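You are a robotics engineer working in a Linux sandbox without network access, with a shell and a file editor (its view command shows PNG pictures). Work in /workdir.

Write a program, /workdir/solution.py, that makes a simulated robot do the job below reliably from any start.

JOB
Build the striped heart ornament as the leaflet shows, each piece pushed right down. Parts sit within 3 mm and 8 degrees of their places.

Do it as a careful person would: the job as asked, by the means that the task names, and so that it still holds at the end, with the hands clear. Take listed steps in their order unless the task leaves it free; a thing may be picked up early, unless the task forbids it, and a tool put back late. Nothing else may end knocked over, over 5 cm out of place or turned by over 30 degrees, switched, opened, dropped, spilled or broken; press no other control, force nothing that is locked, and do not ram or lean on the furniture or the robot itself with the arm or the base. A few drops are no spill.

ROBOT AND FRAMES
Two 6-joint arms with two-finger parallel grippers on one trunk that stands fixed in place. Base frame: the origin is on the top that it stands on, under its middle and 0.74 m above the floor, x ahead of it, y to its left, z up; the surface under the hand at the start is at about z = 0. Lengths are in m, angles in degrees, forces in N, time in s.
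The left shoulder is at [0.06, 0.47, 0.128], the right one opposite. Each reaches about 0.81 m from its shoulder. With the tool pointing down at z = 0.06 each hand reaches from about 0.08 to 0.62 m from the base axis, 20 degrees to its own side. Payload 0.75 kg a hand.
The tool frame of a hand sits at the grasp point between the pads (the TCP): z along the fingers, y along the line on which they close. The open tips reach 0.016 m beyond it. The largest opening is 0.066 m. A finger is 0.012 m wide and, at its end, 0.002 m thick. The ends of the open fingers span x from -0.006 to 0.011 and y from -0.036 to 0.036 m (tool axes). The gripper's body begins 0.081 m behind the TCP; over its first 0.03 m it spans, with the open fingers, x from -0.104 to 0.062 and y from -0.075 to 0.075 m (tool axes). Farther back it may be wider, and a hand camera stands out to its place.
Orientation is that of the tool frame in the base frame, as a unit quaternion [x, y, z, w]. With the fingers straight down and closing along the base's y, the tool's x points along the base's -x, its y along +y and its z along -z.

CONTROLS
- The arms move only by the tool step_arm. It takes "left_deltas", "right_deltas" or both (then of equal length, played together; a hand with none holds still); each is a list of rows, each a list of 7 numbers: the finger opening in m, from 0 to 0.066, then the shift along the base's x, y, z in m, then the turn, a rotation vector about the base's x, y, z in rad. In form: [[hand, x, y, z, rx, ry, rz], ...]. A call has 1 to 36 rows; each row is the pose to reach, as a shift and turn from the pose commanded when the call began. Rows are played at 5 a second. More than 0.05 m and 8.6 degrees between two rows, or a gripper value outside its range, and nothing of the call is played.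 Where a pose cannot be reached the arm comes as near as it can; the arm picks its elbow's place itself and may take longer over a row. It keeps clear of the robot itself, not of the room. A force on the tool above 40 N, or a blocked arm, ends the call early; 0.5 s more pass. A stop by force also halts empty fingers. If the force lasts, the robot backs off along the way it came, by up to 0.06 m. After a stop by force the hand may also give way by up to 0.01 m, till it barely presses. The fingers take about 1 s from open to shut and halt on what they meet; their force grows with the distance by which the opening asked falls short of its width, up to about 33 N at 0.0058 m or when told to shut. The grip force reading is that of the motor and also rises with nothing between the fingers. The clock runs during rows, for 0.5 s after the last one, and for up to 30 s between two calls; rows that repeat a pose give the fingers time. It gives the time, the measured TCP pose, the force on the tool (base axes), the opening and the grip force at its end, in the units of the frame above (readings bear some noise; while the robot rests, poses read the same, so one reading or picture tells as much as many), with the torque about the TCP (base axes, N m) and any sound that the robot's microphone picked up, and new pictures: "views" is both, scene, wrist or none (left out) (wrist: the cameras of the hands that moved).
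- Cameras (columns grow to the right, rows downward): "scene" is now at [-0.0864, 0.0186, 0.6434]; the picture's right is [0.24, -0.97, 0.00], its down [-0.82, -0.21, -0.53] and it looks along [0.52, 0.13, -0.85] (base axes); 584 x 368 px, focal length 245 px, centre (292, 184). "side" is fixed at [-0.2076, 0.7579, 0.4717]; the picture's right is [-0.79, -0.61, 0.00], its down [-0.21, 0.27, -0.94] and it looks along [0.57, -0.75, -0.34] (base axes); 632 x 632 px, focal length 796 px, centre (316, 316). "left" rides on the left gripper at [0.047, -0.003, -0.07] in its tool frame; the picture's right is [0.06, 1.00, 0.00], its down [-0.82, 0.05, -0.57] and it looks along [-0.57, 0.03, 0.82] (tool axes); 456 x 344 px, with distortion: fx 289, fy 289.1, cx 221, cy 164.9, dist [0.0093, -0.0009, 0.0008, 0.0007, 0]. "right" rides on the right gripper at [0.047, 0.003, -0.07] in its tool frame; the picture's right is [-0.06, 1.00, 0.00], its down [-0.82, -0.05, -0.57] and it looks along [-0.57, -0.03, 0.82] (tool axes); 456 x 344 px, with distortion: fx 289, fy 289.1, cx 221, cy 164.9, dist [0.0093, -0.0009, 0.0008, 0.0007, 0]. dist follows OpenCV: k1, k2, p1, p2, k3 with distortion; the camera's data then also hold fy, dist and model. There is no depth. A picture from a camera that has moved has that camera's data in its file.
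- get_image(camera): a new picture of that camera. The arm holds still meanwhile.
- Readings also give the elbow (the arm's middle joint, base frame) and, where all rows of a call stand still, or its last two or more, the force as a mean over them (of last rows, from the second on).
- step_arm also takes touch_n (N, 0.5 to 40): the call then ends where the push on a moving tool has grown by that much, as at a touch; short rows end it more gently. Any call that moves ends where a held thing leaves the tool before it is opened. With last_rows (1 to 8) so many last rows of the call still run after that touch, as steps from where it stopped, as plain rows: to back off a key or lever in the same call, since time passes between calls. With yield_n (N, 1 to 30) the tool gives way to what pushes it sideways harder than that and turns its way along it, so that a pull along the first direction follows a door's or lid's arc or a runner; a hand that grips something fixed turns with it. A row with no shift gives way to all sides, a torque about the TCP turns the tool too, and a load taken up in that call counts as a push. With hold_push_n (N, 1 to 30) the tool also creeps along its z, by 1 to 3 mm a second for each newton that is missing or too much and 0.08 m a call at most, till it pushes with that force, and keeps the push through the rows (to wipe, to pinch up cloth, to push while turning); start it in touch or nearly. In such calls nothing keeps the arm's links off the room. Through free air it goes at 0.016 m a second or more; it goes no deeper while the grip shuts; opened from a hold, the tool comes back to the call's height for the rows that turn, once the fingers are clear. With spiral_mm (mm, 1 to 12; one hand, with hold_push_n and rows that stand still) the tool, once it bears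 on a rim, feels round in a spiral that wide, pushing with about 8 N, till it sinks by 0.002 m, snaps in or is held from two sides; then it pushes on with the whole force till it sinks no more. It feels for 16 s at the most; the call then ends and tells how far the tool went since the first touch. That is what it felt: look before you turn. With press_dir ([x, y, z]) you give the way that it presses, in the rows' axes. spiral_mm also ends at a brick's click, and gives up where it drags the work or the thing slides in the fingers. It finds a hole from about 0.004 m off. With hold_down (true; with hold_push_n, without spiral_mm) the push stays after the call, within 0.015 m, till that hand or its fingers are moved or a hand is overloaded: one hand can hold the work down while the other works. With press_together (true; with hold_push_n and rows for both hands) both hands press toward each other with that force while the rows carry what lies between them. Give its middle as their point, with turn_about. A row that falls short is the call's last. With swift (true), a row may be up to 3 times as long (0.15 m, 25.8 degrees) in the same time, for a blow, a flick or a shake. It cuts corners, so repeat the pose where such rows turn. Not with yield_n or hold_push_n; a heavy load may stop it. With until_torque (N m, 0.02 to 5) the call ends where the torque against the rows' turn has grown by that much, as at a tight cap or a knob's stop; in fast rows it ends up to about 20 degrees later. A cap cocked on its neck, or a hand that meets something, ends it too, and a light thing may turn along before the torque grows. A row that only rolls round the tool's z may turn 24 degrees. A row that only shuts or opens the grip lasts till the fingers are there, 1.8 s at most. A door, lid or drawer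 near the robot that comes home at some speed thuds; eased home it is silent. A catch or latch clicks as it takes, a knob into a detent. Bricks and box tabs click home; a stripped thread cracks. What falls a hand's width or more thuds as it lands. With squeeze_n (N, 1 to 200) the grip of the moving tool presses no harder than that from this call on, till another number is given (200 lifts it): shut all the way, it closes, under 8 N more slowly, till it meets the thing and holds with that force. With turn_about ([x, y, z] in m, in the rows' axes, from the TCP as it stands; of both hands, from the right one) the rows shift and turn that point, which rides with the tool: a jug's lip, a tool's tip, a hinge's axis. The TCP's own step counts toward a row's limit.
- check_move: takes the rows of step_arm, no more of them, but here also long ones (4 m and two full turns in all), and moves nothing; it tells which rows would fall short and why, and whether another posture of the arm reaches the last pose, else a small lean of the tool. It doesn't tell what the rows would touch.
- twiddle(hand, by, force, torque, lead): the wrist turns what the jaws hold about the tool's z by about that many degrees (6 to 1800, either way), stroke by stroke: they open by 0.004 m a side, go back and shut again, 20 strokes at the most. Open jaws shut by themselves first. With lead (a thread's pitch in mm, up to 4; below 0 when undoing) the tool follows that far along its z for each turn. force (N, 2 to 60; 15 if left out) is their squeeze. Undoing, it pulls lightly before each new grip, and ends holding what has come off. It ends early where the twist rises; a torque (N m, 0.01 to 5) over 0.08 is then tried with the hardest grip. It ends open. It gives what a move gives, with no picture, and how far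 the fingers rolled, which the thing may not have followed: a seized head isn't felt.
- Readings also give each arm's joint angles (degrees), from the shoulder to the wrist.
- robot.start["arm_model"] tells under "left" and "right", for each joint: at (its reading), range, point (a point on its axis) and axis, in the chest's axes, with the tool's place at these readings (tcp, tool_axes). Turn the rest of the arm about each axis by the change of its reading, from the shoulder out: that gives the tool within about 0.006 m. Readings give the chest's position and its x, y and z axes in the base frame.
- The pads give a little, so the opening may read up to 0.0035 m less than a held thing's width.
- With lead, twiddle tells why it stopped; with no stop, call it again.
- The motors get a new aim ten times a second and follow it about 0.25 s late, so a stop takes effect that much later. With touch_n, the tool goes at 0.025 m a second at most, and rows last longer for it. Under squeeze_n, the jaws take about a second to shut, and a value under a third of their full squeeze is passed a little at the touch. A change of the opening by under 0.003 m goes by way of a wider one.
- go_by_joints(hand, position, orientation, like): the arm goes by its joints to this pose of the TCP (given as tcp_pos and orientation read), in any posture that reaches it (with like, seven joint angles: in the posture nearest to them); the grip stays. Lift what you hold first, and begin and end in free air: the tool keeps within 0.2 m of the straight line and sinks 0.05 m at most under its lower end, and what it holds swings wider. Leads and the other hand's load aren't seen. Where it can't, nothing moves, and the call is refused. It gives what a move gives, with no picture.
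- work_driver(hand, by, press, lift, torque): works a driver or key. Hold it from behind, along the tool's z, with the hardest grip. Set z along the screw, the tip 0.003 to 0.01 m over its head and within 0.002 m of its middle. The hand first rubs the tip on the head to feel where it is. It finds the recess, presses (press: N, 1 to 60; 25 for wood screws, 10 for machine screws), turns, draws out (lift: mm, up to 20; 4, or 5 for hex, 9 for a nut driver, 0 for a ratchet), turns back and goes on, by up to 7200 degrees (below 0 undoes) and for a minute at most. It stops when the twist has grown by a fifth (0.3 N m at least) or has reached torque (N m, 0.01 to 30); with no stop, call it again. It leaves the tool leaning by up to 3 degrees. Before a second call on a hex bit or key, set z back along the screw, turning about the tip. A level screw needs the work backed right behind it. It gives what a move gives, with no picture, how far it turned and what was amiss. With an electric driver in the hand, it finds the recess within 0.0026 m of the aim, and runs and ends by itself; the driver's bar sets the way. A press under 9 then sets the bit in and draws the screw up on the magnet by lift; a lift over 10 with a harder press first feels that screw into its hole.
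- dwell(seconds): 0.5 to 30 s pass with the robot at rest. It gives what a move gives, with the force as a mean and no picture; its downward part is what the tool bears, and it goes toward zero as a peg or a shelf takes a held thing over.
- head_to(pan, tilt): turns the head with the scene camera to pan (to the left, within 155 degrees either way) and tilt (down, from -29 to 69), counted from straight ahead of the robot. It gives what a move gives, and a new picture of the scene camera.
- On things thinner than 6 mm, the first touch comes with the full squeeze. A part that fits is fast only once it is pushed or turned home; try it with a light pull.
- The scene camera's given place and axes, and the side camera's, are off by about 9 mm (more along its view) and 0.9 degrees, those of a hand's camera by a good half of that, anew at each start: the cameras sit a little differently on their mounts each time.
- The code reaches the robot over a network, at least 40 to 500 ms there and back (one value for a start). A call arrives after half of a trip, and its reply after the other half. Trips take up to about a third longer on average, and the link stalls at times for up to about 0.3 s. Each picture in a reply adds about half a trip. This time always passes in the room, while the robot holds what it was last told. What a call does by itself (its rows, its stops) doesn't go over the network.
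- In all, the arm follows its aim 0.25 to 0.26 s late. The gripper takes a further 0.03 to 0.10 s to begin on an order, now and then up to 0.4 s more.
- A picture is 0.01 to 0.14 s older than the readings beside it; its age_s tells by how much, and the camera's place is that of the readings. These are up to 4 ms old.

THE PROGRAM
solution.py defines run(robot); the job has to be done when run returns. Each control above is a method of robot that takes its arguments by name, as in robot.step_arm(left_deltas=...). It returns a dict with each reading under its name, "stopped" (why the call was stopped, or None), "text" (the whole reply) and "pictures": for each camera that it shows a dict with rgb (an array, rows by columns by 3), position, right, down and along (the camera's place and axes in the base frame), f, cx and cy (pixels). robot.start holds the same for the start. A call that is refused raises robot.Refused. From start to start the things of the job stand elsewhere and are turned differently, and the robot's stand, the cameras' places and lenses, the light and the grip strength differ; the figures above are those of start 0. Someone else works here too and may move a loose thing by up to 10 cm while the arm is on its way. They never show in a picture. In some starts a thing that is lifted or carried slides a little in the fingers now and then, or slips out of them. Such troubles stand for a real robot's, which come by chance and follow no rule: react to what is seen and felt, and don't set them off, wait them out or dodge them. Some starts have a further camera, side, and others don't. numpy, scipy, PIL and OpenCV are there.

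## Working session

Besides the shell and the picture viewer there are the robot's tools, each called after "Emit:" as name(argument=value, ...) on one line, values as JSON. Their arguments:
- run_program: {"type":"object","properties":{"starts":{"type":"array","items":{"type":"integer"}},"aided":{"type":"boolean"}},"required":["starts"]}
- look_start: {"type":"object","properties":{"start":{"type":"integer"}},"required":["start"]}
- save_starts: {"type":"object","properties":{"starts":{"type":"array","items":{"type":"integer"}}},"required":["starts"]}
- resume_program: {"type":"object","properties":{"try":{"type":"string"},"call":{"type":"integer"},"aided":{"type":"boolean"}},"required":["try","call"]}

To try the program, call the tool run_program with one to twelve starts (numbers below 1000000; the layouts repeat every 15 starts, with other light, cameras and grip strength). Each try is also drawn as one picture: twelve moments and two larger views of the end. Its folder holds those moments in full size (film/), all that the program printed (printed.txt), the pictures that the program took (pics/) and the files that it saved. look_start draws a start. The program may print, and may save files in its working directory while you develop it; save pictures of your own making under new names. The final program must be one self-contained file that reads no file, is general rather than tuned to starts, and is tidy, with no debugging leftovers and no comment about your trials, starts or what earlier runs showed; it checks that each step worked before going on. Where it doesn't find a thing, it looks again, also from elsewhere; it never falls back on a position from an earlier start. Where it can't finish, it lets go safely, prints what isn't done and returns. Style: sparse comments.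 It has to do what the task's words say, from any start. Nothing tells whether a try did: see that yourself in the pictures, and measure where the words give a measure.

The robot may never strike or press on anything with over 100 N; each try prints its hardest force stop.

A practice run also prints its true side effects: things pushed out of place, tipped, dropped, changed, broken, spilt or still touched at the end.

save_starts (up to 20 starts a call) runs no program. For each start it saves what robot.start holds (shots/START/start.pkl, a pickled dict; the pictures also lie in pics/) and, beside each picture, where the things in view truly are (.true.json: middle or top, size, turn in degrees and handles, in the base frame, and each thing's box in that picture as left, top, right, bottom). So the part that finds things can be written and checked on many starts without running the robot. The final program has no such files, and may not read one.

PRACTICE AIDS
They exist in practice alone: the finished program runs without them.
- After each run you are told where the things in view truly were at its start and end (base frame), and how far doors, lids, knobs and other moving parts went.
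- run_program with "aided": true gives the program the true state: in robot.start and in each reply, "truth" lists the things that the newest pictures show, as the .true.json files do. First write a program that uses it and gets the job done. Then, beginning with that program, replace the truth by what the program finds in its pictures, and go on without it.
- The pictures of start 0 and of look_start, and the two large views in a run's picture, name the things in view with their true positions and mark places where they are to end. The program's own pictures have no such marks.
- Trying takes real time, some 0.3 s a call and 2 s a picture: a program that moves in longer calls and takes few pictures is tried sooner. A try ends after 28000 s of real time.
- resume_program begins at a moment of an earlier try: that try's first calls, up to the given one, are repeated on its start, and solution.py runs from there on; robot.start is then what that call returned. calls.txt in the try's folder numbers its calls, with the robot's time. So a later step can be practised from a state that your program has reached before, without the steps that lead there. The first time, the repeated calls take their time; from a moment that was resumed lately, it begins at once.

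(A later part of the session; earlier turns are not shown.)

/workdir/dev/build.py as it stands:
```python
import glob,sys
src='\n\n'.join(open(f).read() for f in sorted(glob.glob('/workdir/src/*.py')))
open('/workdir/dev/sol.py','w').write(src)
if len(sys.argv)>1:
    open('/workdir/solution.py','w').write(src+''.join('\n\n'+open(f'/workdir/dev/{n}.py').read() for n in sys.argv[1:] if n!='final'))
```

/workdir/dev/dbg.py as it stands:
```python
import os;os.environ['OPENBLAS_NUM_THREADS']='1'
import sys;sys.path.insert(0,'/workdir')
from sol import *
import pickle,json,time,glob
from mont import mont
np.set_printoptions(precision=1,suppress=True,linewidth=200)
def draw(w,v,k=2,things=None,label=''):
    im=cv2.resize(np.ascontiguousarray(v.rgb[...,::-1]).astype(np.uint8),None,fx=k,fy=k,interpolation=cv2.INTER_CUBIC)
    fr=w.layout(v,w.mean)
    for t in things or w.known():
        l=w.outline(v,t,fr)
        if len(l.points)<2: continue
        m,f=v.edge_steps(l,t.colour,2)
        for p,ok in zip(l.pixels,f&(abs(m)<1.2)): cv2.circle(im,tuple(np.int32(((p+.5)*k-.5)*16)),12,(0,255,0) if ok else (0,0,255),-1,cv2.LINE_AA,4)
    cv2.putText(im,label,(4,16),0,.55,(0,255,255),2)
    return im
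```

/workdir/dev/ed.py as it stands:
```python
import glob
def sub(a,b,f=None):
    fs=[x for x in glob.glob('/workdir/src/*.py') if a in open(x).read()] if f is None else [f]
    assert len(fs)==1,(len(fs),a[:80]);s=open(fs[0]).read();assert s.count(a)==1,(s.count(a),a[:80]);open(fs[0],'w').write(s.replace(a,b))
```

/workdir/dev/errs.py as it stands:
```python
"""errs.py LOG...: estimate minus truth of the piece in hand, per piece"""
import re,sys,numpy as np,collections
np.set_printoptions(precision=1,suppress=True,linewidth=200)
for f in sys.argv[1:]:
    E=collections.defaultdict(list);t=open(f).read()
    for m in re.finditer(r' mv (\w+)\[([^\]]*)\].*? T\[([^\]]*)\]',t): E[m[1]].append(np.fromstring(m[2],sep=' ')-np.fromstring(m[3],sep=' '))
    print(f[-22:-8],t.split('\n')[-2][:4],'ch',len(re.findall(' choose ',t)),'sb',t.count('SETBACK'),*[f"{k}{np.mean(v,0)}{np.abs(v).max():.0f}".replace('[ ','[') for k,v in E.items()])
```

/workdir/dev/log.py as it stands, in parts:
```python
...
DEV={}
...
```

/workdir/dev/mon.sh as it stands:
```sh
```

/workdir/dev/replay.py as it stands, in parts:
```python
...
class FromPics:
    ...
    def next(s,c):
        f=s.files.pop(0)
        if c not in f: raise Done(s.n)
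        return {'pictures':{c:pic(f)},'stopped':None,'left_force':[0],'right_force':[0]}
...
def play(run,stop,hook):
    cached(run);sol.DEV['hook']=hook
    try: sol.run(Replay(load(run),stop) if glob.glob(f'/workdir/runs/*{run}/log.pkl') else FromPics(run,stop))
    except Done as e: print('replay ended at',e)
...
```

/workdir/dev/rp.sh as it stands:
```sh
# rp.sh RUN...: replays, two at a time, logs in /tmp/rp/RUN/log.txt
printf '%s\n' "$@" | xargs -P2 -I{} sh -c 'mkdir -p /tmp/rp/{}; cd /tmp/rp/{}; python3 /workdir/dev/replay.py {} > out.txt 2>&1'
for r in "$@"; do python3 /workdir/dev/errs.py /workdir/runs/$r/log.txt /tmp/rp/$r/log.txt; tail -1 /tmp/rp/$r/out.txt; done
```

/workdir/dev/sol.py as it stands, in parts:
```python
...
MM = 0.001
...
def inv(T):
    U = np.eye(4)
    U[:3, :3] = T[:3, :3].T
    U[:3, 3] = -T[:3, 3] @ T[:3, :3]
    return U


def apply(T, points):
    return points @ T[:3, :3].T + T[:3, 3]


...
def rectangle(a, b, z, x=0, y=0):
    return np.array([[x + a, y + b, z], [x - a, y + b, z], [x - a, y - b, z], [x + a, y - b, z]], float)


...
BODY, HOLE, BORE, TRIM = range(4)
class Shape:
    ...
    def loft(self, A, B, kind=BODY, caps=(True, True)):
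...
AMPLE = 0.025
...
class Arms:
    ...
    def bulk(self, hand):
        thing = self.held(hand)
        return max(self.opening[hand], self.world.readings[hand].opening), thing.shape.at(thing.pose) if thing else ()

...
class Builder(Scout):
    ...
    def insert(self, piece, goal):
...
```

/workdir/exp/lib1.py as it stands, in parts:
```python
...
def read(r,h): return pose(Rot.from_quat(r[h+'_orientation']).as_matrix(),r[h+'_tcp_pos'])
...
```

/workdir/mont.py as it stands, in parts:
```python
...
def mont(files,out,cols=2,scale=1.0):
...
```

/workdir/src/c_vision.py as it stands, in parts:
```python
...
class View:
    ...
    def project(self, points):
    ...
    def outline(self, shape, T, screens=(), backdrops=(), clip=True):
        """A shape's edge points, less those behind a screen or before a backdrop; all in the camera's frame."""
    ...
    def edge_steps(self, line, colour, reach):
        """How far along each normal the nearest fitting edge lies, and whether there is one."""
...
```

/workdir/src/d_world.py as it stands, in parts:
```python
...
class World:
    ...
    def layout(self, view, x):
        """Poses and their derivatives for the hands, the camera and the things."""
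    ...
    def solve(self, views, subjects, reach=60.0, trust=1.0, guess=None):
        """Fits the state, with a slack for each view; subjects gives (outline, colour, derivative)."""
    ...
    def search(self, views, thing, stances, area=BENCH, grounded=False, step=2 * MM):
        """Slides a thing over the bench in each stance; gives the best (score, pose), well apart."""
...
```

```bash
cd /workdir/dev; python3 - <<'EOF'
from ed import sub
sub('''            for widening in (0.1, 0.03)[:(gap > MM) + (gap >= AMPLE)]:
                route = room.route(start, goal, *self.bulk(hand), widening)
                if route:
''','''            for least, widening in ((MM, 0.1), (AMPLE, 0.03)):
                route = gap >= least and room.route(start, goal, *self.bulk(hand), widening)
                if route:
''')
EOF
python3 build.py; time bash rp.sh 016_start53 016_start40 016_start45 016_start48; cat > slid.py <<'EOF'
import sys,re,numpy as np
for f in sys.argv[1:]:
    L=open(f).read().split('\n');prev=0
    for i,l in enumerate(L):
        m=re.search(r'mv (\w+)\[([^\]]*)\].*? T\[([^\]]*)\]',l)
        if m:
            e=abs(np.fromstring(m[2],sep=' ')-np.fromstring(m[3],sep=' ')).max()
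            if e>4.2 and prev<=4.2:
                nx=next(x for x in L[i:] if ' see ' in x or 'END' in x)
                print(f[-15:-8],re.sub(' +',' ',l[:l.index(' F ')]),'>>',re.sub(' +',' ',nx))
            prev=e
EOF
python3 slid.py ../runs/016_start{40,45,48}/log.txt ../runs/015_start{1,12,20}/log.txt
```

```text
ns/016_start53    r ch 4 sb 32 do[-0.6 -0.2 -5.2]8
rp/016_start53 61 = ch 3 sb 0 do[-0.9 -0.2  1.2]3
replay ended at 61
ns/016_start40    r ch 4 sb 0 do[0.1 -0.2  0.9]1 sp[0.3 -0.5  1.2]2 pu[0.2 -0.6  0. ]2 bl[0.2 -0.3  0.7]2 wh[0.3 -0.7  0.3]2 te[0.3 -0.4  1.6]8 pi[0.5 -1.   2.8]8 r1[0.4 0.3 0.9]5 r2[1.1 -0.7  0.2]4
rp/016_start40    r ch 4 sb 0 do[0.3 -0.2 -0.5]1 sp[0.3 -0.5  1.1]2 pu[0.2 -0.6  0. ]2 bl[0.2 -0.3  0.7]2 wh[0.3 -0.7  0.3]2 te[0.3 -0.4  1.6]8 pi[0.5 -1.   2.8]8 r1[0.4 0.2 0.9]5 r2[1.1 -0.8  0.2]4
ns/016_start45    r ch 12 sb 1 do[0.7 0.  0.7]2 sp[0.2 -0.8  2. ]6 pu[0.3 -0.2 -0.1]2 bl[0.2 -0.3  0.6]1 wh[0.6 -1.  -0.1]2 te[0.3 -0.8  0.7]10 pi[0.7 -1.5  1.4]2 r1[0.7 -0.9  0.2]5 r2[0.6 -0.1  0.5]1
rp/016_start45    r ch 9 sb 1 do[0.5 -0.1  1.3]2 sp[0.2 -0.8  2. ]6 pu[0.3 -0.2 -0.1]2 bl[0.2 -0.3  0.6]1 wh[0.6 -1.  -0. ]2 te[0.3 -0.8  0.7]10 pi[0.7 -1.6  1.3]2 r1[0.7 -0.8  0.1]5 r2[0.6 -0.3  0.5]1
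ns/016_start48    r ch 4 sb 1 do[0.2 -0.   0.9]2 sp[0.1 -0.7  1.8]3 pu[0.4 -0.2  0.6]2 bl[0.1 -0.2  1.1]2 wh[0.4 -0.7  0.6]2 te[0.  -0.2  0.3]2 pi[0.5 -0.8  2. ]4 r1[0.4 0.  1.2]2 r2[0.3 -0.8  0.1]2
rp/016_start48 53 = ch 3 sb 0 do[0.1 0.  1.2]2
replay ended at ('no picture', 54)
start40 268 mv te[136.4 274.1 39.8] lean[ 1.1 -0.8] yaw-3.9 T[136 274 32] t1 y-5 >> 269 see l te112:96/87 | te[140.6 270.7 117.2] lean[-0.8 1.5] yaw-4.7 T[141 270 117] t2 y-5
start40 303 mv pi[-34. -36. 230.9] lean[ 2.6 -0.1] yaw1.3 T[-35 -34 223] t2 y1 >> 304 see rs sp116:65/57 pi350:96/89 | pi[-34.3 -35.4 225.5] lean[2.8 0.8] yaw1.5 T[-35 -34 223] t2 y1
start40 339 mv r1[-33.2 74.7 259.1] lean[ 2.4 -2.5] yaw-0.0 T[-34 74 254] t4 y-1 >> 340 see ls sp116:64/55 r1191:97/95 | r1[-33.3 73.6 254.9] lean[ 2.2 -2.4] yaw-0.3 T[-34 74 254] t4 y-1
start40 374 mv r2[-30.4 -74.9 273.4] lean[-0.9 -1.1] yaw-0.2 T[-31 -74 269] t4 y0 >> 375 see rs sp114:61/54 r2237:94/87 | r2[-30.2 -74.9 269.5] lean[-1.1 -2.2] yaw-0.3 T[-31 -74 269] t4 y0
start45 65 mv sp[ -61.4 -137.4 143.8] lean[ 0.1 -1.4] yaw59.1 T[ -62 -136 138] t3 y82 >> 65 see r sp91:95/91 | sp[ -61.9 -137. 140.3] lean[ 1.9 -2.2] yaw59.2 T[ -62 -136 138] t3 y82
start45 102 mv sp[ -0.5 -0.5 110.2] lean[0. 0.3] yaw0.2 T[ -1 0 106] t0 y23 >> 108 see r sp107:81/81 | sp[ 0.7 0.4 61.3] lean[ 0.2 -0.2] yaw-0.2 T[ 0 1 58] t0 y23
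start45 105 mv sp[ 0.7 0.2 62.4] lean[ 0. -0.1] yaw0.1 T[ 0 1 58] t0 y23 >> 108 see r sp107:81/81 | sp[ 0.7 0.4 61.3] lean[ 0.2 -0.2] yaw-0.2 T[ 0 1 58] t0 y23
start45 280 mv te[-123. 191.4 125.2] lean[-12.8 0.2] yaw15.2 T[-120 192 115] t13 y15 >> 280 see l te123:89/72 | te[-120.9 192.1 116.1] lean[-12.5 0. ] yaw15.4 T[-120 192 115] t13 y15
start45 347 mv r1[-108.4 31.7 50.1] lean[ 0.2 -2.7] yaw-29.6 T[-109 32 45] t3 y-30 >> 348 see l r1116:92/71 | r1[-107.6 22.4 131.3] lean[-0.3 -0.8] yaw-29.8 T[-108 23 131] t1 y-30
start12 47 mv do[ 1.6 -1.3 115.7] lean[-0.5 -0. ] yaw-0.6 T[ 3 -1 121] t1 y0 >> 50 see l do82:68/64 | do[ 1.7 -1.5 115.2] lean[0.3 0.2] yaw-0.5 T[ 3 -1 121] t1 y0
start12 60 mv do[ 0.4 -0.8 118.7] lean[0.1 0.1] yaw-0.6 T[ 1 -1 124] t1 y-1 >> 65 see l do74:61/56 | do[ 0.3 -2.2 113.9] lean[-0.8 -0.3] yaw-1.3 T[ 1 -2 120] t1 y-1
start20 333 mv r2[-32.7 -6.3 258.6] lean[ 0.2 -1.6] yaw-0.5 T[-34 -5 253] t3 y-1 >> 334 see ls sp114:55/44 r2202:94/85 | r2[-32.6 -6.5 253.8] lean[0.2 2. ] yaw-0.9 T[-34 -5 253] t3 y-1
real	3m7.687s
user	5m42.835s
sys	0m1.374s
```

```bash
cd /workdir/dev; python3 - <<'EOF'
from ed import sub
sub('''< min(0.4 * piece.stroke, 8 * MM)''','''< np.clip(piece.stroke - 8 * MM, 4.5 * MM, 14 * MM)''')
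EOF
python3 build.py; grep -n "grasp pi\|insert pi\|release pi\|insert r1\|inspect" ../runs/016_start45/log.txt; cat > /tmp/d2.py <<'EOF'
import sys;sys.path.insert(0,'/workdir/dev')
from replay import *
import copy
ims=[];N=list(map(int,sys.argv[3:]))
def hook(w,views,r,opt):
    n=sol.DEV['r'].n;p=next(t for t in w.things if t.name.startswith(sys.argv[2]))
    if n in N and not opt:
        v=views[0];l=w.outline(v,p,w.layout(v,w.mean));P=l.pixels
        lo,hi=np.maximum(P.min(0)-8,0),P.max(0)+8;k=min(6,620/max(hi-lo))
        im=draw(w,v,k,[p])[int(lo[1]*k):int(hi[1]*k),int(lo[0]*k):int(hi[0]*k)];o=np.zeros((622,622,3),np.uint8);o[:im.shape[0],:im.shape[1]]=im;ims.append(o)
play(sys.argv[1],max(N),hook);mont(ims,'/workdir/v/m.png',3)
EOF
python3 /tmp/d2.py 016_start45 pink 310 311 312 319 322 350 | tail -1
```

```text
378:306 == grasp pi right 30/[0.  0.  2.5] 0.042 t=1754
386:314 == insert pi t=1785
420:334 == release pi t=1872
432:348 == insert r1 t=1919
518:409 == inspect t=2163
replay ended at 351
```

View /workdir/v/m.png

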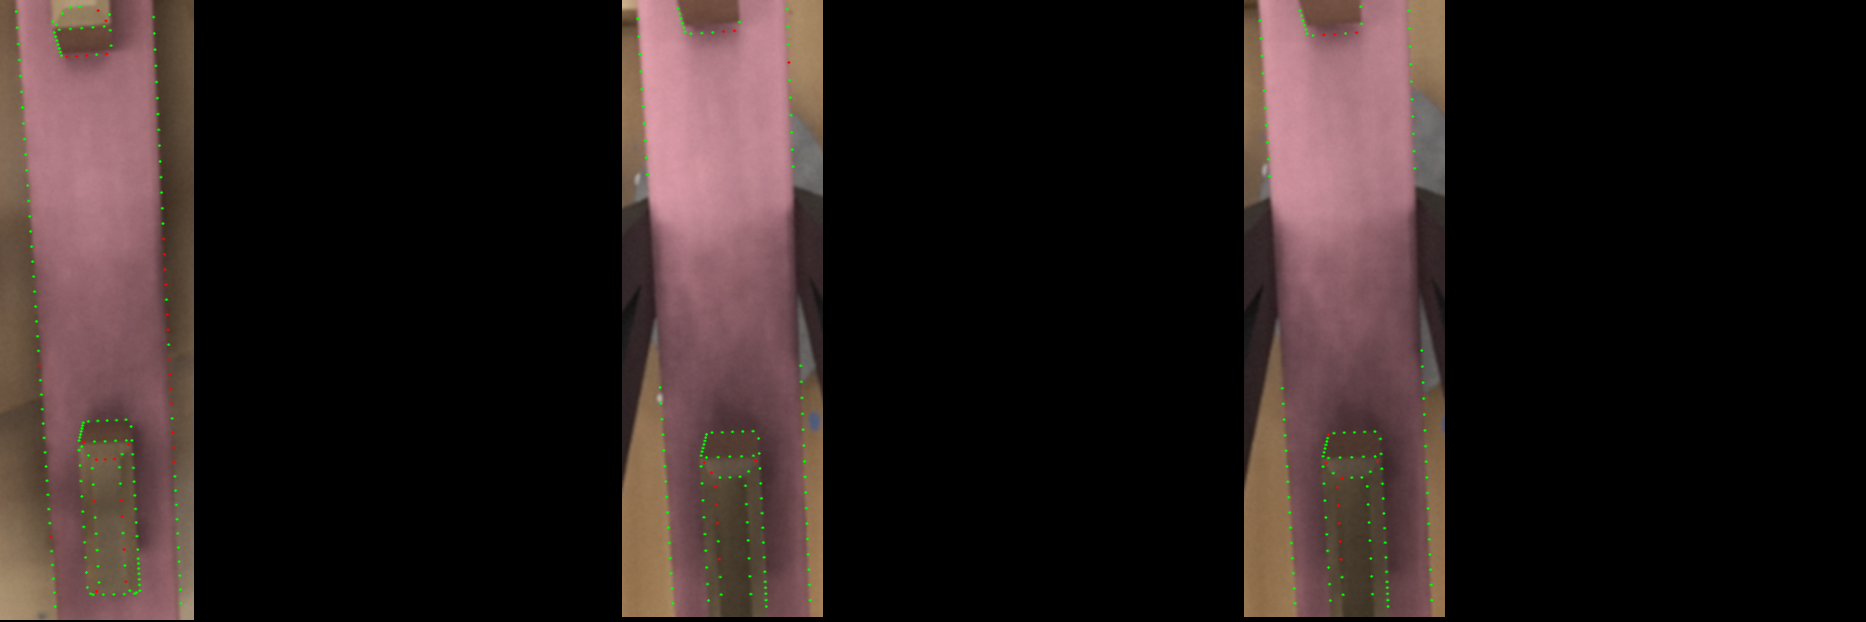

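```bash
cd /workdir/dev; cat > /tmp/d3.py <<'EOF'
import sys;sys.path.insert(0,'/workdir/dev')
from replay import *
R=[];S=[]
def rows(w,v,p,kinds,dirs):
    fr=w.layout(v,w.mean);l=w.outline(v,p,fr);T=inv(fr['camera'][0])@fr[p][0]
    if len(l.points)<60 or T[2,3]>.25: return []
    m,f=v.edge_steps(l,p.colour,2.5);Q=apply(inv(T),l.points)*1e3;o=[]
    for i in np.flatnonzero(f&np.isin(l.kind,kinds)):
        D=np.array(dirs(*Q[i],l.kind[i]),float)
        o.append(np.r_[((v.project(l.points[i]+1e-3*D@T[:3,:3].T)-l.pixels[i])@l.normals[i]),m[i],bool(p.hand)])
    return o
def pink(x,y,z,k):
    sx,sy=np.sign(x),np.sign(y);x=abs(x)-42;top=z>23.2;t=k==TRIM
    return [[-sx*(x<-11.9)*t*(z<12),0,0],[-sx*(x<-11.9)*t*(z>12),0,0],[sx*(x>11.9)*t,0,0],[0,sy*(abs(y)>3.9)*t,0],[0,0,t*(abs(z-21.5)<.05)],[0,0,t*top],[np.sign(x)*(abs(x)>9.9)*top,0,0],[0,sy*(abs(y)>1.9)*top,0],[0,sy*(not t)*(abs(y)>10.5),0],[sx*(not t)*(x>38.6),0,0]]
def spool(x,y,z,k):
    r=np.hypot(x,y);u=np.array([x,y,0])/r
    return [u*(r>15),u*(11<r<13),u*(k==HOLE),u*(k==BORE),[0,0,z>16],[0,0,-1*(z<-16)]]
def hook(w,views,r,opt):
    if not opt:
        for v in views:
            if v.camera!='scene':
                R.extend(rows(w,v,w.things[-3],[TRIM,BODY],pink));S.extend(rows(w,v,w.things[5],[BODY,HOLE,BORE],spool))
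play(sys.argv[1],1e9,hook)
np.set_printoptions(precision=2)
for M in (np.array(R),np.array(S)):
  for held in (0,1):
    A=M[M[:,-1]==held];wt=np.ones(len(A))
    for _ in range(10):
        x=np.linalg.solve((A[:,:-2].T*wt)@A[:,:-2]+20*np.eye(A.shape[1]-2),(A[:,:-2].T*wt)@A[:,-2]);wt=1/(1+((A[:,:-2]@x-A[:,-2])/.7)**2)
    print(held,len(A),x)
EOF
(cd /tmp/w1; python3 /tmp/d3.py 016_start40 >/tmp/a.txt) & (cd /tmp/w2; python3 /tmp/d3.py 016_start45 > /tmp/b.txt); wait; echo "inner foot, inner upper, outer, halfwidth, shoulder, top, top len, top width, body width, body len"; cat /tmp/a.txt /tmp/b.txt
```

```text
inner foot, inner upper, outer, halfwidth, shoulder, top, top len, top width, body width, body len
0 2121 [-0.04 -0.1   0.26  0.05  0.17 -0.04 -0.05  0.19 -0.18 -0.07]
1 2280 [ 0.   -0.05 -0.11  0.02  0.15 -0.04 -0.16  0.22 -0.23  0.  ]
0 4015 [ 0.08 -0.66 -0.17  0.03  0.02  0.44]
1 1531 [ 0.08  0.   -0.12 -0.09  0.19 -0.19]
0 2188 [-0.08 -0.2   0.08  0.1   0.09  0.    0.08  0.19 -0.07  0.12]
1 1331 [ 0.02 -0.08 -0.01  0.08  0.18  0.07 -0.12  0.18 -0.08  0.  ]
0 1910 [ 0.05 -0.32 -0.24 -0.08  0.12 -0.15]
1 1756 [ 0.07  0.   -0.15 -0.   -0.    0.04]
```

```bash
cd /workdir/dev; python3 - <<'EOF'
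from ed import sub
sub('''    for x in (-42, 42):
        shape.loft(rectangle(12, 4, 11.5, x), rectangle(12, 4, 21.5, x), TRIM)
        shape.loft(rectangle(12, 4, 21.5, x), rectangle(10, 2, 23.5, x), TRIM, (False, True))
''','''    for x in (-42.3, 42.3):
        shoulder = rectangle(11.9, 4.15, 21.7, x)
        shape.loft(rectangle(11.9, 4.15, 11.5, x), shoulder, TRIM)
        shape.loft(shoulder, rectangle(9.9, 2.3, 23.5, x), TRIM, (False, True))
''')
sub('''((16, -17, -8), (12, -8, 8), (16, 8, 17))''','''((16.15, -17, -8), (11.6, -8, 8), (16.15, 8, 17))''')
EOF
python3 build.py; (cd /tmp/w1; python3 /tmp/d3.py 016_start40 >/tmp/a.txt) & (cd /tmp/w2; python3 /tmp/d3.py 016_start45 > /tmp/b.txt); wait; cat /tmp/a.txt /tmp/b.txt; python3 errs.py /tmp/w1/log.txt /tmp/w2/log.txt
```

```text
0 2163 [ 0.    0.    0.33 -0.07  0.   -0.06  0.02 -0.09 -0.13  0.03]
1 2204 [ 0.    0.   -0.03 -0.09  0.   -0.1  -0.3  -0.06 -0.14  0.  ]
0 4012 [ 0.01 -0.3  -0.13  0.03  0.04  0.41]
1 1512 [ 0.03  0.   -0.07 -0.09  0.2  -0.12]
0 2545 [ 0.    0.   -0.    0.02  0.   -0.06 -0.13 -0.05  0.03  0.04]
1 2446 [ 0.    0.    0.   -0.06  0.   -0.18  0.   -0.08 -0.07  0.  ]
0 1893 [ 0.03 -0.4  -0.17 -0.11  0.26 -0.13]
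1 2323 [ 0.04  0.   -0.09  0.03  0.07  0.2 ]
/tmp/w1    r ch 4 sb 0 do[0.3 -0.2 -0.5]1 sp[0.5 -0.4  0.7]2 pu[0.2 -0.5  0.1]2 bl[0.1 -0.3  0.7]2 wh[0.4 -0.6  0.4]2 te[0.3 -0.4  1.6]8 pi[0.5 -1.   1.9]7 r1[0.4 0.3 0.9]5 r2[1.1 -0.7  0.3]5
/tmp/w2    r ch 10 sb 1 do[0.5 -0.1  1.2]2 sp[0.2 -0.6  1.4]5 pu[0.4 -0.2 -0.1]2 bl[0.2 -0.2  0.6]1 wh[0.7 -1.  -0. ]2 te[0.3 -0.8  0.7]10 pi[0.8 -1.1  1.4]2 r1[0.5 -0.7  0.3]5 r2[0.6 -0.3  0.6]1
```

```bash
cd /workdir/dev; python3 - <<'EOF'
from ed import sub
sub('''(11.6, -8, 8)''','''(11.2, -8, 8)''')
EOF
pkill -f mon.sh; for s in 31 40 43 45 48 53; do echo $s $(stat -c %y ../runs/016_start$s/log.txt | cut -c12-19) $(grep END ../runs/016_start$s/log.txt); done; sed -i "s/>3000 or/>4500 or/" log.py; python3 build.py log; (nohup bash mon.sh >/tmp/mon.txt 2>&1 &) ; df -h /workdir | tail -1; du -sh ../runs
```

```text
31 02:36:21 237 END t=3040 cpu=574
40 02:24:00 431 END t=2332 cpu=216
43 02:15:06 155 END t=1765 cpu=265
45 02:21:47 416 END t=2199 cpu=176
48 02:19:38 392 END t=2069 cpu=139
53 01:54:42 61 END t=574 cpu=91
/dev/vda        252G  2.7G   79G   4% /
1.1G	../runs
```

Emit:
run_program(starts=[31,43,53,62,64,66,69,71], aided=true)

```text
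start 31: the program ran to its end; ended at 926 s after 397 calls; force stops 0; side effects: none; picture: runs/017_start31/film.png
truly, at the start (base frame, m): square dowel middle [0.255, 0.18, 0.09], turned -90.0 degrees; wooden spool middle [0.294, -0.135, 0.026], turned -70.0 degrees; purple heart slat middle [0.277, -0.303, 0.021], turned -167.0 degrees; blue heart slat middle [0.377, 0.303, 0.021], turned -89.0 degrees; white heart slat middle [0.44, -0.2, 0.021], turned -87.0 degrees; teal heart slat middle [0.216, 0.285, 0.021], turned 113.0 degrees; pink heart slat middle [0.37, -0.259, 0.027], turned -101.0 degrees; red heart lobe middle [0.447, 0.263, 0.029], turned 127.0 degrees; red heart lobe middle [0.431, 0.019, 0.029], turned 125.0 degrees; cast oval base middle [0.31, 0.035, 0.025], turned -90.0 degrees; heart project board middle [0.35, 0.035, 0.015], turned -90.0 degrees; striped ornament leaflet middle [0.596, 0.035, 0.133], turned -90.0 degrees; tea towel middle [0.357, -0.45, 0.021], its own corners [[0.471, -0.361, 0.014], [0.468, -0.447, 0.01], [0.261, -0.543, 0.001], [0.388, -0.409, 0.046]], 21% lying open
truly, at the end (base frame, m): square dowel middle [0.31, 0.035, 0.1], turned 0.0 degrees; wooden spool middle [0.31, 0.035, 0.058], turned -136.0 degrees; purple heart slat middle [0.31, 0.035, 0.086], turned -89.0 degrees; blue heart slat middle [0.31, 0.035, 0.109], turned -90.0 degrees; white heart slat middle [0.31, 0.035, 0.132], turned -90.0 degrees; teal heart slat middle [0.31, 0.035, 0.155], turned -90.0 degrees; pink heart slat middle [0.31, 0.036, 0.184], turned 90.0 degrees; red heart lobe middle [0.31, 0.078, 0.21], turned 90.0 degrees; red heart lobe middle [0.309, -0.006, 0.21], turned 90.0 degrees; tea towel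 middle [0.357, -0.45, 0.021], its own corners [[0.471, -0.361, 0.014], [0.468, -0.447, 0.01], [0.261, -0.543, 0.001], [0.388, -0.409, 0.046]], 21% lying open; blue sock middle [0.349, 0.495, 0.004], its own corners (two of the hem, then the upper outer ends) [[0.208, 0.533, 0.005], [0.341, 0.43, 0.005], [0.501, 0.502, 0.006], [0.474, 0.552, 0.007]], the middle of its top edge [0.32, 0.5, 0.001], 100% lying open; blue sock middle [0.349, 0.59, 0.004], its own corners (two of the hem, then the upper outer ends) [[0.208, 0.628, 0.005], [0.341, 0.525, 0.005], [0.501, 0.597, 0.006], [0.474, 0.647, 0.007]], the middle of its top edge [0.32, 0.595, 0.001], 100% lying open; art brush middle [0.632, 0.584, 0.126], turned -152.0 degrees; art brush middle [0.632, 0.602, 0.126], turned 160.0 degrees; art brush middle [0.643, 0.577, 0.125], turned -155.0 degrees

start 43: the program ran to its end; ended at 1086 s after 457 calls; force stops 0; side effects: none; picture: runs/017_start43/film.png
truly, at the start (base frame, m): square dowel middle [0.255, 0.18, 0.09], turned -90.0 degrees; wooden spool middle [0.437, 0.087, 0.026], turned 26.0 degrees; purple heart slat middle [0.274, -0.285, 0.021], turned -4.0 degrees; blue heart slat middle [0.233, 0.374, 0.021], turned 34.0 degrees; white heart slat middle [0.44, -0.2, 0.021], turned -87.0 degrees; teal heart slat middle [0.425, 0.288, 0.021], turned -98.0 degrees; pink heart slat middle [0.37, -0.205, 0.027], turned -93.0 degrees; red heart lobe middle [0.481, 0.316, 0.029], turned -93.0 degrees; red heart lobe middle [0.309, 0.192, 0.029], turned 125.0 degrees; cast oval base middle [0.31, 0.035, 0.025], turned -90.0 degrees; tea towel middle [0.357, -0.45, 0.021], its own corners [[0.47, -0.361, 0.014], [0.467, -0.447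, 0.01], [0.261, -0.543, 0.001], [0.388, -0.409, 0.046]], 21% lying open; heart project board middle [0.35, 0.035, 0.015], turned -90.0 degrees; striped ornament leaflet middle [0.596, 0.035, 0.133], turned -90.0 degrees; thread spool middle [0.66, -0.515, 0.022], turned 90.0 degrees
truly, at the end (base frame, m): square dowel middle [0.31, 0.035, 0.1], turned 90.0 degrees; wooden spool middle [0.31, 0.035, 0.058], turned -67.0 degrees; purple heart slat middle [0.31, 0.035, 0.086], turned 91.0 degrees; blue heart slat middle [0.31, 0.035, 0.109], turned 91.0 degrees; white heart slat middle [0.31, 0.036, 0.132], turned 90.0 degrees; teal heart slat middle [0.31, 0.036, 0.155], turned 90.0 degrees; pink heart slat middle [0.31, 0.035, 0.184], turned 90.0 degrees; red heart lobe middle [0.31, -0.008, 0.21], turned -90.0 degrees; red heart lobe middle [0.31, 0.077, 0.21], turned 91.0 degrees; tea towel middle [0.357, -0.45, 0.021], its own corners [[0.47, -0.361, 0.014], [0.467, -0.447, 0.01], [0.261, -0.543, 0.001], [0.388, -0.409, 0.046]], 21% lying open; blue sock middle [0.349, 0.495, 0.004], its own corners (two of the hem, then the upper outer ends) [[0.208, 0.532, 0.005], [0.341, 0.429, 0.005], [0.501, 0.502, 0.006], [0.474, 0.552, 0.007]], the middle of its top edge [0.321, 0.5, 0.001], 100% lying open; blue sock middle [0.349, 0.59, 0.004], its own corners (two of the hem, then the upper outer ends) [[0.208, 0.627, 0.005], [0.341, 0.524, 0.005], [0.501, 0.597, 0.006], [0.474, 0.647, 0.007]], the middle of its top edge [0.321, 0.595, 0.001], 100% lying open; art brush middle [0.633, 0.584, 0.126], turned -152.0 degrees; art brush middle [0.632, 0.602, 0.126], turned 160.0 degrees; art brush middle [0.643, 0.576, 0.125], turned -155.0 degrees; art brush middle [0.639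, 0.611, 0.126], turned 128.0 degrees

start 53: the program ran to its end; ended at 891 s after 372 calls; force stops 0; side effects: none; picture: runs/017_start53/film.png
truly, at the start (base frame, m): square dowel middle [0.255, 0.18, 0.09], turned -90.0 degrees; wooden spool middle [0.306, 0.195, 0.026], turned 32.0 degrees; purple heart slat middle [0.437, -0.016, 0.021], turned 144.0 degrees; blue heart slat middle [0.273, 0.266, 0.021], turned 163.0 degrees; white heart slat middle [0.172, -0.082, 0.017], turned 62.0 degrees; teal heart slat middle [0.457, 0.345, 0.021], turned 119.0 degrees; pink heart slat middle [0.264, -0.249, 0.027], turned 178.0 degrees; red heart lobe middle [0.41, 0.124, 0.029], turned 114.0 degrees; red heart lobe middle [0.184, 0.172, 0.027], turned -154.0 degrees; cast oval base middle [0.31, 0.035, 0.025], turned -90.0 degrees; heart project board middle [0.35, 0.035, 0.015], turned -90.0 degrees; tea towel middle [0.357, -0.45, 0.021], its own corners [[0.47, -0.361, 0.014], [0.467, -0.447, 0.01], [0.261, -0.543, 0.001], [0.388, -0.409, 0.046]], 21% lying open; striped ornament leaflet middle [0.596, 0.035, 0.133], turned -90.0 degrees; blue sock middle [0.349, 0.495, 0.004], its own corners (two of the hem, then the upper outer ends) [[0.208, 0.532, 0.005], [0.341, 0.429, 0.005], [0.501, 0.502, 0.006], [0.474, 0.552, 0.007]], the middle of its top edge [0.321, 0.5, 0.001], 100% lying open
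truly, at the end (base frame, m): square dowel middle [0.31, 0.035, 0.1], turned 90.0 degrees; wooden spool middle [0.31, 0.035, 0.058], turned 1.0 degrees; purple heart slat middle [0.31, 0.035, 0.086], turned 90.0 degrees; blue heart slat middle [0.31, 0.035, 0.109], turned -90.0 degrees; white heart slat middle [0.31, 0.035, 0.132], turned 90.0 degrees; teal heart slat middle [0.31, 0.035, 0.155], turned 90.0 degrees; pink heart slat middle [0.31, 0.035, 0.184], turned 90.0 degrees; red heart lobe middle [0.31, 0.077, 0.21], turned 90.0 degrees; red heart lobe middle [0.31, -0.008, 0.21], turned 90.0 degrees; tea towel middle [0.357, -0.45, 0.021], its own corners [[0.47, -0.361, 0.014], [0.467, -0.447, 0.01], [0.261, -0.543, 0.001], [0.388, -0.409, 0.046]], 21% lying open; blue sock middle [0.349, 0.495, 0.004], its own corners (two of the hem, then the upper outer ends) [[0.208, 0.532, 0.005], [0.341, 0.429, 0.005], [0.501, 0.502, 0.006], [0.474, 0.552, 0.007]], the middle of its top edge [0.321, 0.5, 0.001], 100% lying open; blue sock middle [0.349, 0.59, 0.004], its own corners (two of the hem, then the upper outer ends) [[0.208, 0.627, 0.005], [0.341, 0.524, 0.005], [0.501, 0.597, 0.006], [0.474, 0.647, 0.007]], the middle of its top edge [0.321, 0.595, 0.001], 100% lying open; art brush middle [0.633, 0.584, 0.126], turned -152.0 degrees; art brush middle [0.632, 0.602, 0.126], turned 160.0 degrees; art brush middle [0.643, 0.576, 0.125], turned -155.0 degrees; art brush middle [0.639, 0.611, 0.126], turned 128.0 degrees

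start 62: the program ran to its end; ended at 1056 s after 389 calls; force stops 0; side effects: none; picture: runs/017_start62/film.png
truly, at the start (base frame, m): square dowel middle [0.255, 0.18, 0.09], turned -90.0 degrees; wooden spool middle [0.317, -0.082, 0.026], turned 166.0 degrees; purple heart slat middle [0.237, -0.103, 0.021], turned -83.0 degrees; blue heart slat middle [0.287, 0.277, 0.021], turned -92.0 degrees; white heart slat middle [0.432, -0.137, 0.021], turned 92.0 degrees; teal heart slat middle [0.44, 0.255, 0.021], turned -88.0 degrees; pink heart slat middle [0.37, -0.205, 0.027], turned -93.0 degrees; red heart lobe middle [0.085, 0.189, 0.02], turned 38.0 degrees; red heart lobe middle [0.206, -0.255, 0.029], turned -61.0 degrees; cast oval base middle [0.31, 0.035, 0.025], turned -90.0 degrees; heart project board middle [0.35, 0.035, 0.015], turned -90.0 degrees; striped ornament leaflet middle [0.596, 0.035, 0.133], turned -90.0 degrees; tea towel middle [0.357, -0.45, 0.021], its own corners [[0.471, -0.361, 0.014], [0.468, -0.447, 0.01], [0.261, -0.543, 0.001], [0.388, -0.409, 0.046]], 21% lying open
truly, at the end (base frame, m): square dowel middle [0.31, 0.036, 0.1], turned 90.0 degrees; wooden spool middle [0.31, 0.035, 0.058], turned 68.0 degrees; purple heart slat middle [0.31, 0.036, 0.086], turned -90.0 degrees; blue heart slat middle [0.31, 0.036, 0.109], turned 90.0 degrees; white heart slat middle [0.309, 0.036, 0.132], turned 90.0 degrees; teal heart slat middle [0.309, 0.036, 0.155], turned 90.0 degrees; pink heart slat middle [0.309, 0.035, 0.184], turned 90.0 degrees; red heart lobe middle [0.31, -0.007, 0.21], turned 90.0 degrees; red heart lobe middle [0.31, 0.078, 0.21], turned 90.0 degrees; tea towel middle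 [0.357, -0.45, 0.021], its own corners [[0.471, -0.361, 0.014], [0.468, -0.447, 0.01], [0.261, -0.543, 0.001], [0.388, -0.409, 0.046]], 21% lying open; blue sock middle [0.349, 0.495, 0.004], its own corners (two of the hem, then the upper outer ends) [[0.208, 0.533, 0.005], [0.341, 0.43, 0.005], [0.501, 0.502, 0.006], [0.474, 0.552, 0.007]], the middle of its top edge [0.32, 0.5, 0.001], 100% lying open; blue sock middle [0.349, 0.59, 0.004], its own corners (two of the hem, then the upper outer ends) [[0.208, 0.628, 0.005], [0.341, 0.525, 0.005], [0.501, 0.597, 0.006], [0.474, 0.647, 0.007]], the middle of its top edge [0.32, 0.595, 0.001], 100% lying open; art brush middle [0.632, 0.584, 0.126], turned -152.0 degrees; art brush middle [0.632, 0.602, 0.126], turned 160.0 degrees; art brush middle [0.643, 0.577, 0.125], turned -155.0 degrees

start 64: the program ran to its end; ended at 994 s after 357 calls; force stops 0; side effects: none; picture: runs/017_start64/film.png
truly, at the start (base frame, m): square dowel middle [0.255, 0.18, 0.09], turned -90.0 degrees; wooden spool middle [0.44, 0.06, 0.026], turned 95.0 degrees; purple heart slat middle [0.217, -0.025, 0.021], turned -80.0 degrees; blue heart slat middle [0.333, 0.198, 0.021], turned 7.0 degrees; white heart slat middle [0.417, -0.171, 0.021], turned 40.0 degrees; teal heart slat middle [0.445, 0.31, 0.021], turned -156.0 degrees; pink heart slat middle [0.297, -0.307, 0.027], turned -16.0 degrees; red heart lobe middle [0.326, 0.338, 0.029], turned 84.0 degrees; red heart lobe middle [0.135, -0.133, 0.02], turned 37.0 degrees; cast oval base middle [0.31, 0.035, 0.025], turned -90.0 degrees; heart project board middle [0.35, 0.035, 0.015], turned -90.0 degrees; striped ornament leaflet middle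 [0.596, 0.035, 0.133], turned -90.0 degrees; tea towel middle [0.357, -0.45, 0.021], its own corners [[0.47, -0.361, 0.014], [0.467, -0.447, 0.01], [0.261, -0.543, 0.001], [0.388, -0.409, 0.046]], 21% lying open
truly, at the end (base frame, m): square dowel middle [0.31, 0.035, 0.1], turned 0.0 degrees; wooden spool middle [0.31, 0.034, 0.058], turned -156.0 degrees; purple heart slat middle [0.31, 0.035, 0.086], turned -90.0 degrees; blue heart slat middle [0.309, 0.035, 0.109], turned 90.0 degrees; white heart slat middle [0.309, 0.035, 0.132], turned -90.0 degrees; teal heart slat middle [0.31, 0.035, 0.155], turned 90.0 degrees; pink heart slat middle [0.309, 0.034, 0.184], turned 90.0 degrees; red heart lobe middle [0.31, -0.008, 0.21], turned -90.0 degrees; red heart lobe middle [0.309, 0.076, 0.21], turned 91.0 degrees; tea towel middle [0.357, -0.45, 0.021], its own corners [[0.47, -0.361, 0.014], [0.467, -0.447, 0.01], [0.261, -0.543, 0.001], [0.388, -0.409, 0.046]], 21% lying open; blue sock middle [0.349, 0.495, 0.004], its own corners (two of the hem, then the upper outer ends) [[0.208, 0.532, 0.005], [0.341, 0.429, 0.005], [0.501, 0.502, 0.006], [0.474, 0.552, 0.007]], the middle of its top edge [0.321, 0.5, 0.001], 100% lying open; blue sock middle [0.349, 0.59, 0.004], its own corners (two of the hem, then the upper outer ends) [[0.208, 0.627, 0.005], [0.341, 0.524, 0.005], [0.501, 0.597, 0.006], [0.474, 0.647, 0.007]], the middle of its top edge [0.321, 0.595, 0.001], 100% lying open; art brush middle [0.633, 0.584, 0.126], turned -152.0 degrees; art brush middle [0.632, 0.602, 0.126], turned 160.0 degrees; art brush middle [0.643, 0.576, 0.125], turned -155.0 degrees; art brush middle [0.639, 0.611, 0.126], turned 128.0 degrees

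start 66: the program ran to its end; ended at 965 s after 383 calls; force stops 0; side effects: none; picture: runs/017_start66/film.png
truly, at the start (base frame, m): square dowel middle [0.255, 0.18, 0.09], turned -90.0 degrees; wooden spool middle [0.337, 0.171, 0.026], turned -90.0 degrees; purple heart slat middle [0.256, -0.227, 0.021], turned -8.0 degrees; blue heart slat middle [0.394, 0.244, 0.021], turned 77.0 degrees; white heart slat middle [0.36, -0.086, 0.021], turned -178.0 degrees; teal heart slat middle [0.454, 0.165, 0.021], turned 80.0 degrees; pink heart slat middle [0.157, -0.147, 0.023], turned 8.0 degrees; red heart lobe middle [0.197, 0.32, 0.029], turned -166.0 degrees; red heart lobe middle [0.45, -0.159, 0.029], turned 127.0 degrees; cast oval base middle [0.31, 0.035, 0.025], turned -90.0 degrees; heart project board middle [0.35, 0.035, 0.015], turned -90.0 degrees; striped ornament leaflet middle [0.596, 0.035, 0.133], turned -90.0 degrees; tea towel middle [0.357, -0.45, 0.021], its own corners [[0.47, -0.361, 0.014], [0.467, -0.447, 0.01], [0.261, -0.543, 0.001], [0.388, -0.409, 0.046]], 21% lying open
truly, at the end (base frame, m): square dowel middle [0.309, 0.035, 0.1], turned -90.0 degrees; wooden spool middle [0.309, 0.035, 0.058], turned -68.0 degrees; purple heart slat middle [0.309, 0.035, 0.086], turned -90.0 degrees; blue heart slat middle [0.309, 0.035, 0.109], turned -90.0 degrees; white heart slat middle [0.309, 0.035, 0.132], turned 90.0 degrees; teal heart slat middle [0.31, 0.035, 0.155], turned 90.0 degrees; pink heart slat middle [0.309, 0.035, 0.184], turned -90.0 degrees; red heart lobe middle [0.309, 0.077, 0.21], turned -89.0 degrees; red heart lobe middle [0.309, -0.007, 0.21], turned -90.0 degrees; tea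 towel middle [0.357, -0.45, 0.021], its own corners [[0.47, -0.361, 0.014], [0.467, -0.447, 0.01], [0.261, -0.543, 0.001], [0.388, -0.409, 0.046]], 21% lying open; blue sock middle [0.349, 0.495, 0.004], its own corners (two of the hem, then the upper outer ends) [[0.208, 0.532, 0.005], [0.341, 0.429, 0.005], [0.501, 0.502, 0.006], [0.474, 0.552, 0.007]], the middle of its top edge [0.321, 0.5, 0.001], 100% lying open; blue sock middle [0.349, 0.59, 0.004], its own corners (two of the hem, then the upper outer ends) [[0.208, 0.627, 0.005], [0.341, 0.524, 0.005], [0.501, 0.597, 0.006], [0.474, 0.647, 0.007]], the middle of its top edge [0.321, 0.595, 0.001], 100% lying open; art brush middle [0.633, 0.584, 0.126], turned -152.0 degrees; art brush middle [0.632, 0.602, 0.126], turned 160.0 degrees; art brush middle [0.643, 0.576, 0.125], turned -155.0 degrees; art brush middle [0.639, 0.611, 0.126], turned 128.0 degrees

start 69: the program ran to its end; ended at 950 s after 341 calls; force stops 0; side effects: none; picture: runs/017_start69/film.png
truly, at the start (base frame, m): square dowel middle [0.255, 0.18, 0.09], turned -90.0 degrees; wooden spool middle [0.452, 0.039, 0.026], turned -32.0 degrees; purple heart slat middle [0.443, -0.071, 0.021], turned 166.0 degrees; blue heart slat middle [0.344, 0.323, 0.021], turned 82.0 degrees; white heart slat middle [0.482, -0.254, 0.021], turned 8.0 degrees; teal heart slat middle [0.448, 0.172, 0.021], turned 110.0 degrees; pink heart slat middle [0.35, -0.166, 0.027], turned -77.0 degrees; red heart lobe middle [0.243, 0.312, 0.029], turned -17.0 degrees; red heart lobe middle [0.237, -0.214, 0.029], turned 97.0 degrees; cast oval base middle [0.31, 0.035, 0.025], turned -90.0 degrees; heart project board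 middle [0.35, 0.035, 0.015], turned -90.0 degrees; tea towel middle [0.357, -0.45, 0.021], its own corners [[0.47, -0.361, 0.014], [0.467, -0.447, 0.01], [0.261, -0.543, 0.001], [0.388, -0.409, 0.046]], 21% lying open; striped ornament leaflet middle [0.596, 0.035, 0.133], turned -90.0 degrees; thread spool middle [0.66, -0.515, 0.022], turned 90.0 degrees
truly, at the end (base frame, m): square dowel middle [0.31, 0.035, 0.1], turned 0.0 degrees; wooden spool middle [0.408, -0.147, 0.024], turned -120.0 degrees; purple heart slat middle [0.443, -0.071, 0.021], turned 166.0 degrees; blue heart slat middle [0.344, 0.323, 0.021], turned 82.0 degrees; white heart slat middle [0.482, -0.254, 0.021], turned 8.0 degrees; teal heart slat middle [0.448, 0.172, 0.021], turned 110.0 degrees; pink heart slat middle [0.35, -0.166, 0.027], turned -77.0 degrees; red heart lobe middle [0.243, 0.312, 0.029], turned -17.0 degrees; red heart lobe middle [0.237, -0.214, 0.029], turned 97.0 degrees; tea towel middle [0.357, -0.45, 0.021], its own corners [[0.47, -0.361, 0.014], [0.467, -0.447, 0.01], [0.261, -0.543, 0.001], [0.388, -0.409, 0.046]], 21% lying open; blue sock middle [0.349, 0.495, 0.004], its own corners (two of the hem, then the upper outer ends) [[0.208, 0.532, 0.005], [0.341, 0.429, 0.005], [0.501, 0.502, 0.006], [0.474, 0.552, 0.007]], the middle of its top edge [0.321, 0.5, 0.001], 100% lying open; blue sock middle [0.349, 0.59, 0.004], its own corners (two of the hem, then the upper outer ends) [[0.208, 0.627, 0.005], [0.341, 0.524, 0.005], [0.501, 0.597, 0.006], [0.474, 0.647, 0.007]], the middle of its top edge [0.321, 0.595, 0.001], 100% lying open; art brush middle [0.633, 0.584, 0.126], turned -152.0 degrees; art brush middle [0.632, 0.602, 0.126], turned 160.0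 degrees; art brush middle [0.643, 0.576, 0.125], turned -155.0 degrees
Not done: the spool is not in place
Not done: the purple slat is not in place
Not done: the blue slat is not in place
Not done: the white slat is not in place
Not done: the teal slat is not in place
Not done: the pink slat is not in place
Not done: the first red lobe is not in place
Not done: the second red lobe is not in place

start 71: the program ran to its end; ended at 894 s after 388 calls; force stops 0; side effects: none; picture: runs/017_start71/film.png
truly, at the start (base frame, m): square dowel middle [0.255, 0.18, 0.09], turned -90.0 degrees; wooden spool middle [0.423, 0.122, 0.026], turned 53.0 degrees; purple heart slat middle [0.239, -0.188, 0.021], turned 40.0 degrees; blue heart slat middle [0.438, 0.306, 0.021], turned 89.0 degrees; white heart slat middle [0.464, -0.252, 0.021], turned -98.0 degrees; teal heart slat middle [0.236, 0.349, 0.021], turned 172.0 degrees; pink heart slat middle [0.432, -0.061, 0.027], turned -92.0 degrees; red heart lobe middle [0.236, 0.276, 0.029], turned 152.0 degrees; red heart lobe middle [0.181, 0.13, 0.026], turned 172.0 degrees; cast oval base middle [0.31, 0.035, 0.025], turned -90.0 degrees; heart project board middle [0.35, 0.035, 0.015], turned -90.0 degrees; striped ornament leaflet middle [0.596, 0.035, 0.133], turned -90.0 degrees; tea towel middle [0.357, -0.45, 0.021], its own corners [[0.47, -0.361, 0.014], [0.467, -0.447, 0.01], [0.261, -0.543, 0.001], [0.388, -0.409, 0.046]], 21% lying open
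truly, at the end (base frame, m): square dowel middle [0.31, 0.035, 0.1], turned 0.0 degrees; wooden spool middle [0.31, 0.034, 0.058], turned 153.0 degrees; purple heart slat middle [0.31, 0.035, 0.086], turned -90.0 degrees; blue heart slat middle [0.31, 0.035, 0.109], turned -90.0 degrees; white heart slat middle [0.31, 0.035, 0.132], turned -90.0 degrees; teal heart slat middle [0.31, 0.035, 0.155], turned -91.0 degrees; pink heart slat middle [0.31, 0.036, 0.184], turned -90.0 degrees; red heart lobe middle [0.31, -0.006, 0.21], turned -90.0 degrees; red heart lobe middle [0.31, 0.078, 0.21], turned 90.0 degrees; tea towel middle [0.357, -0.45, 0.021], its own corners [[0.47, -0.361, 0.014], [0.467, -0.447, 0.01], [0.261, -0.543, 0.001], [0.388, -0.409, 0.046]], 21% lying open; blue sock middle [0.349, 0.495, 0.004], its own corners (two of the hem, then the upper outer ends) [[0.208, 0.532, 0.005], [0.341, 0.429, 0.005], [0.501, 0.502, 0.006], [0.474, 0.552, 0.007]], the middle of its top edge [0.321, 0.5, 0.001], 100% lying open; blue sock middle [0.349, 0.59, 0.004], its own corners (two of the hem, then the upper outer ends) [[0.208, 0.627, 0.005], [0.341, 0.524, 0.005], [0.501, 0.597, 0.006], [0.474, 0.647, 0.007]], the middle of its top edge [0.321, 0.595, 0.001], 100% lying open; art brush middle [0.633, 0.584, 0.126], turned -152.0 degrees; art brush middle [0.632, 0.602, 0.126], turned 160.0 degrees; art brush middle [0.643, 0.576, 0.125], turned -155.0 degrees; art brush middle [0.639, 0.611, 0.126], turned 128.0 degrees
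```

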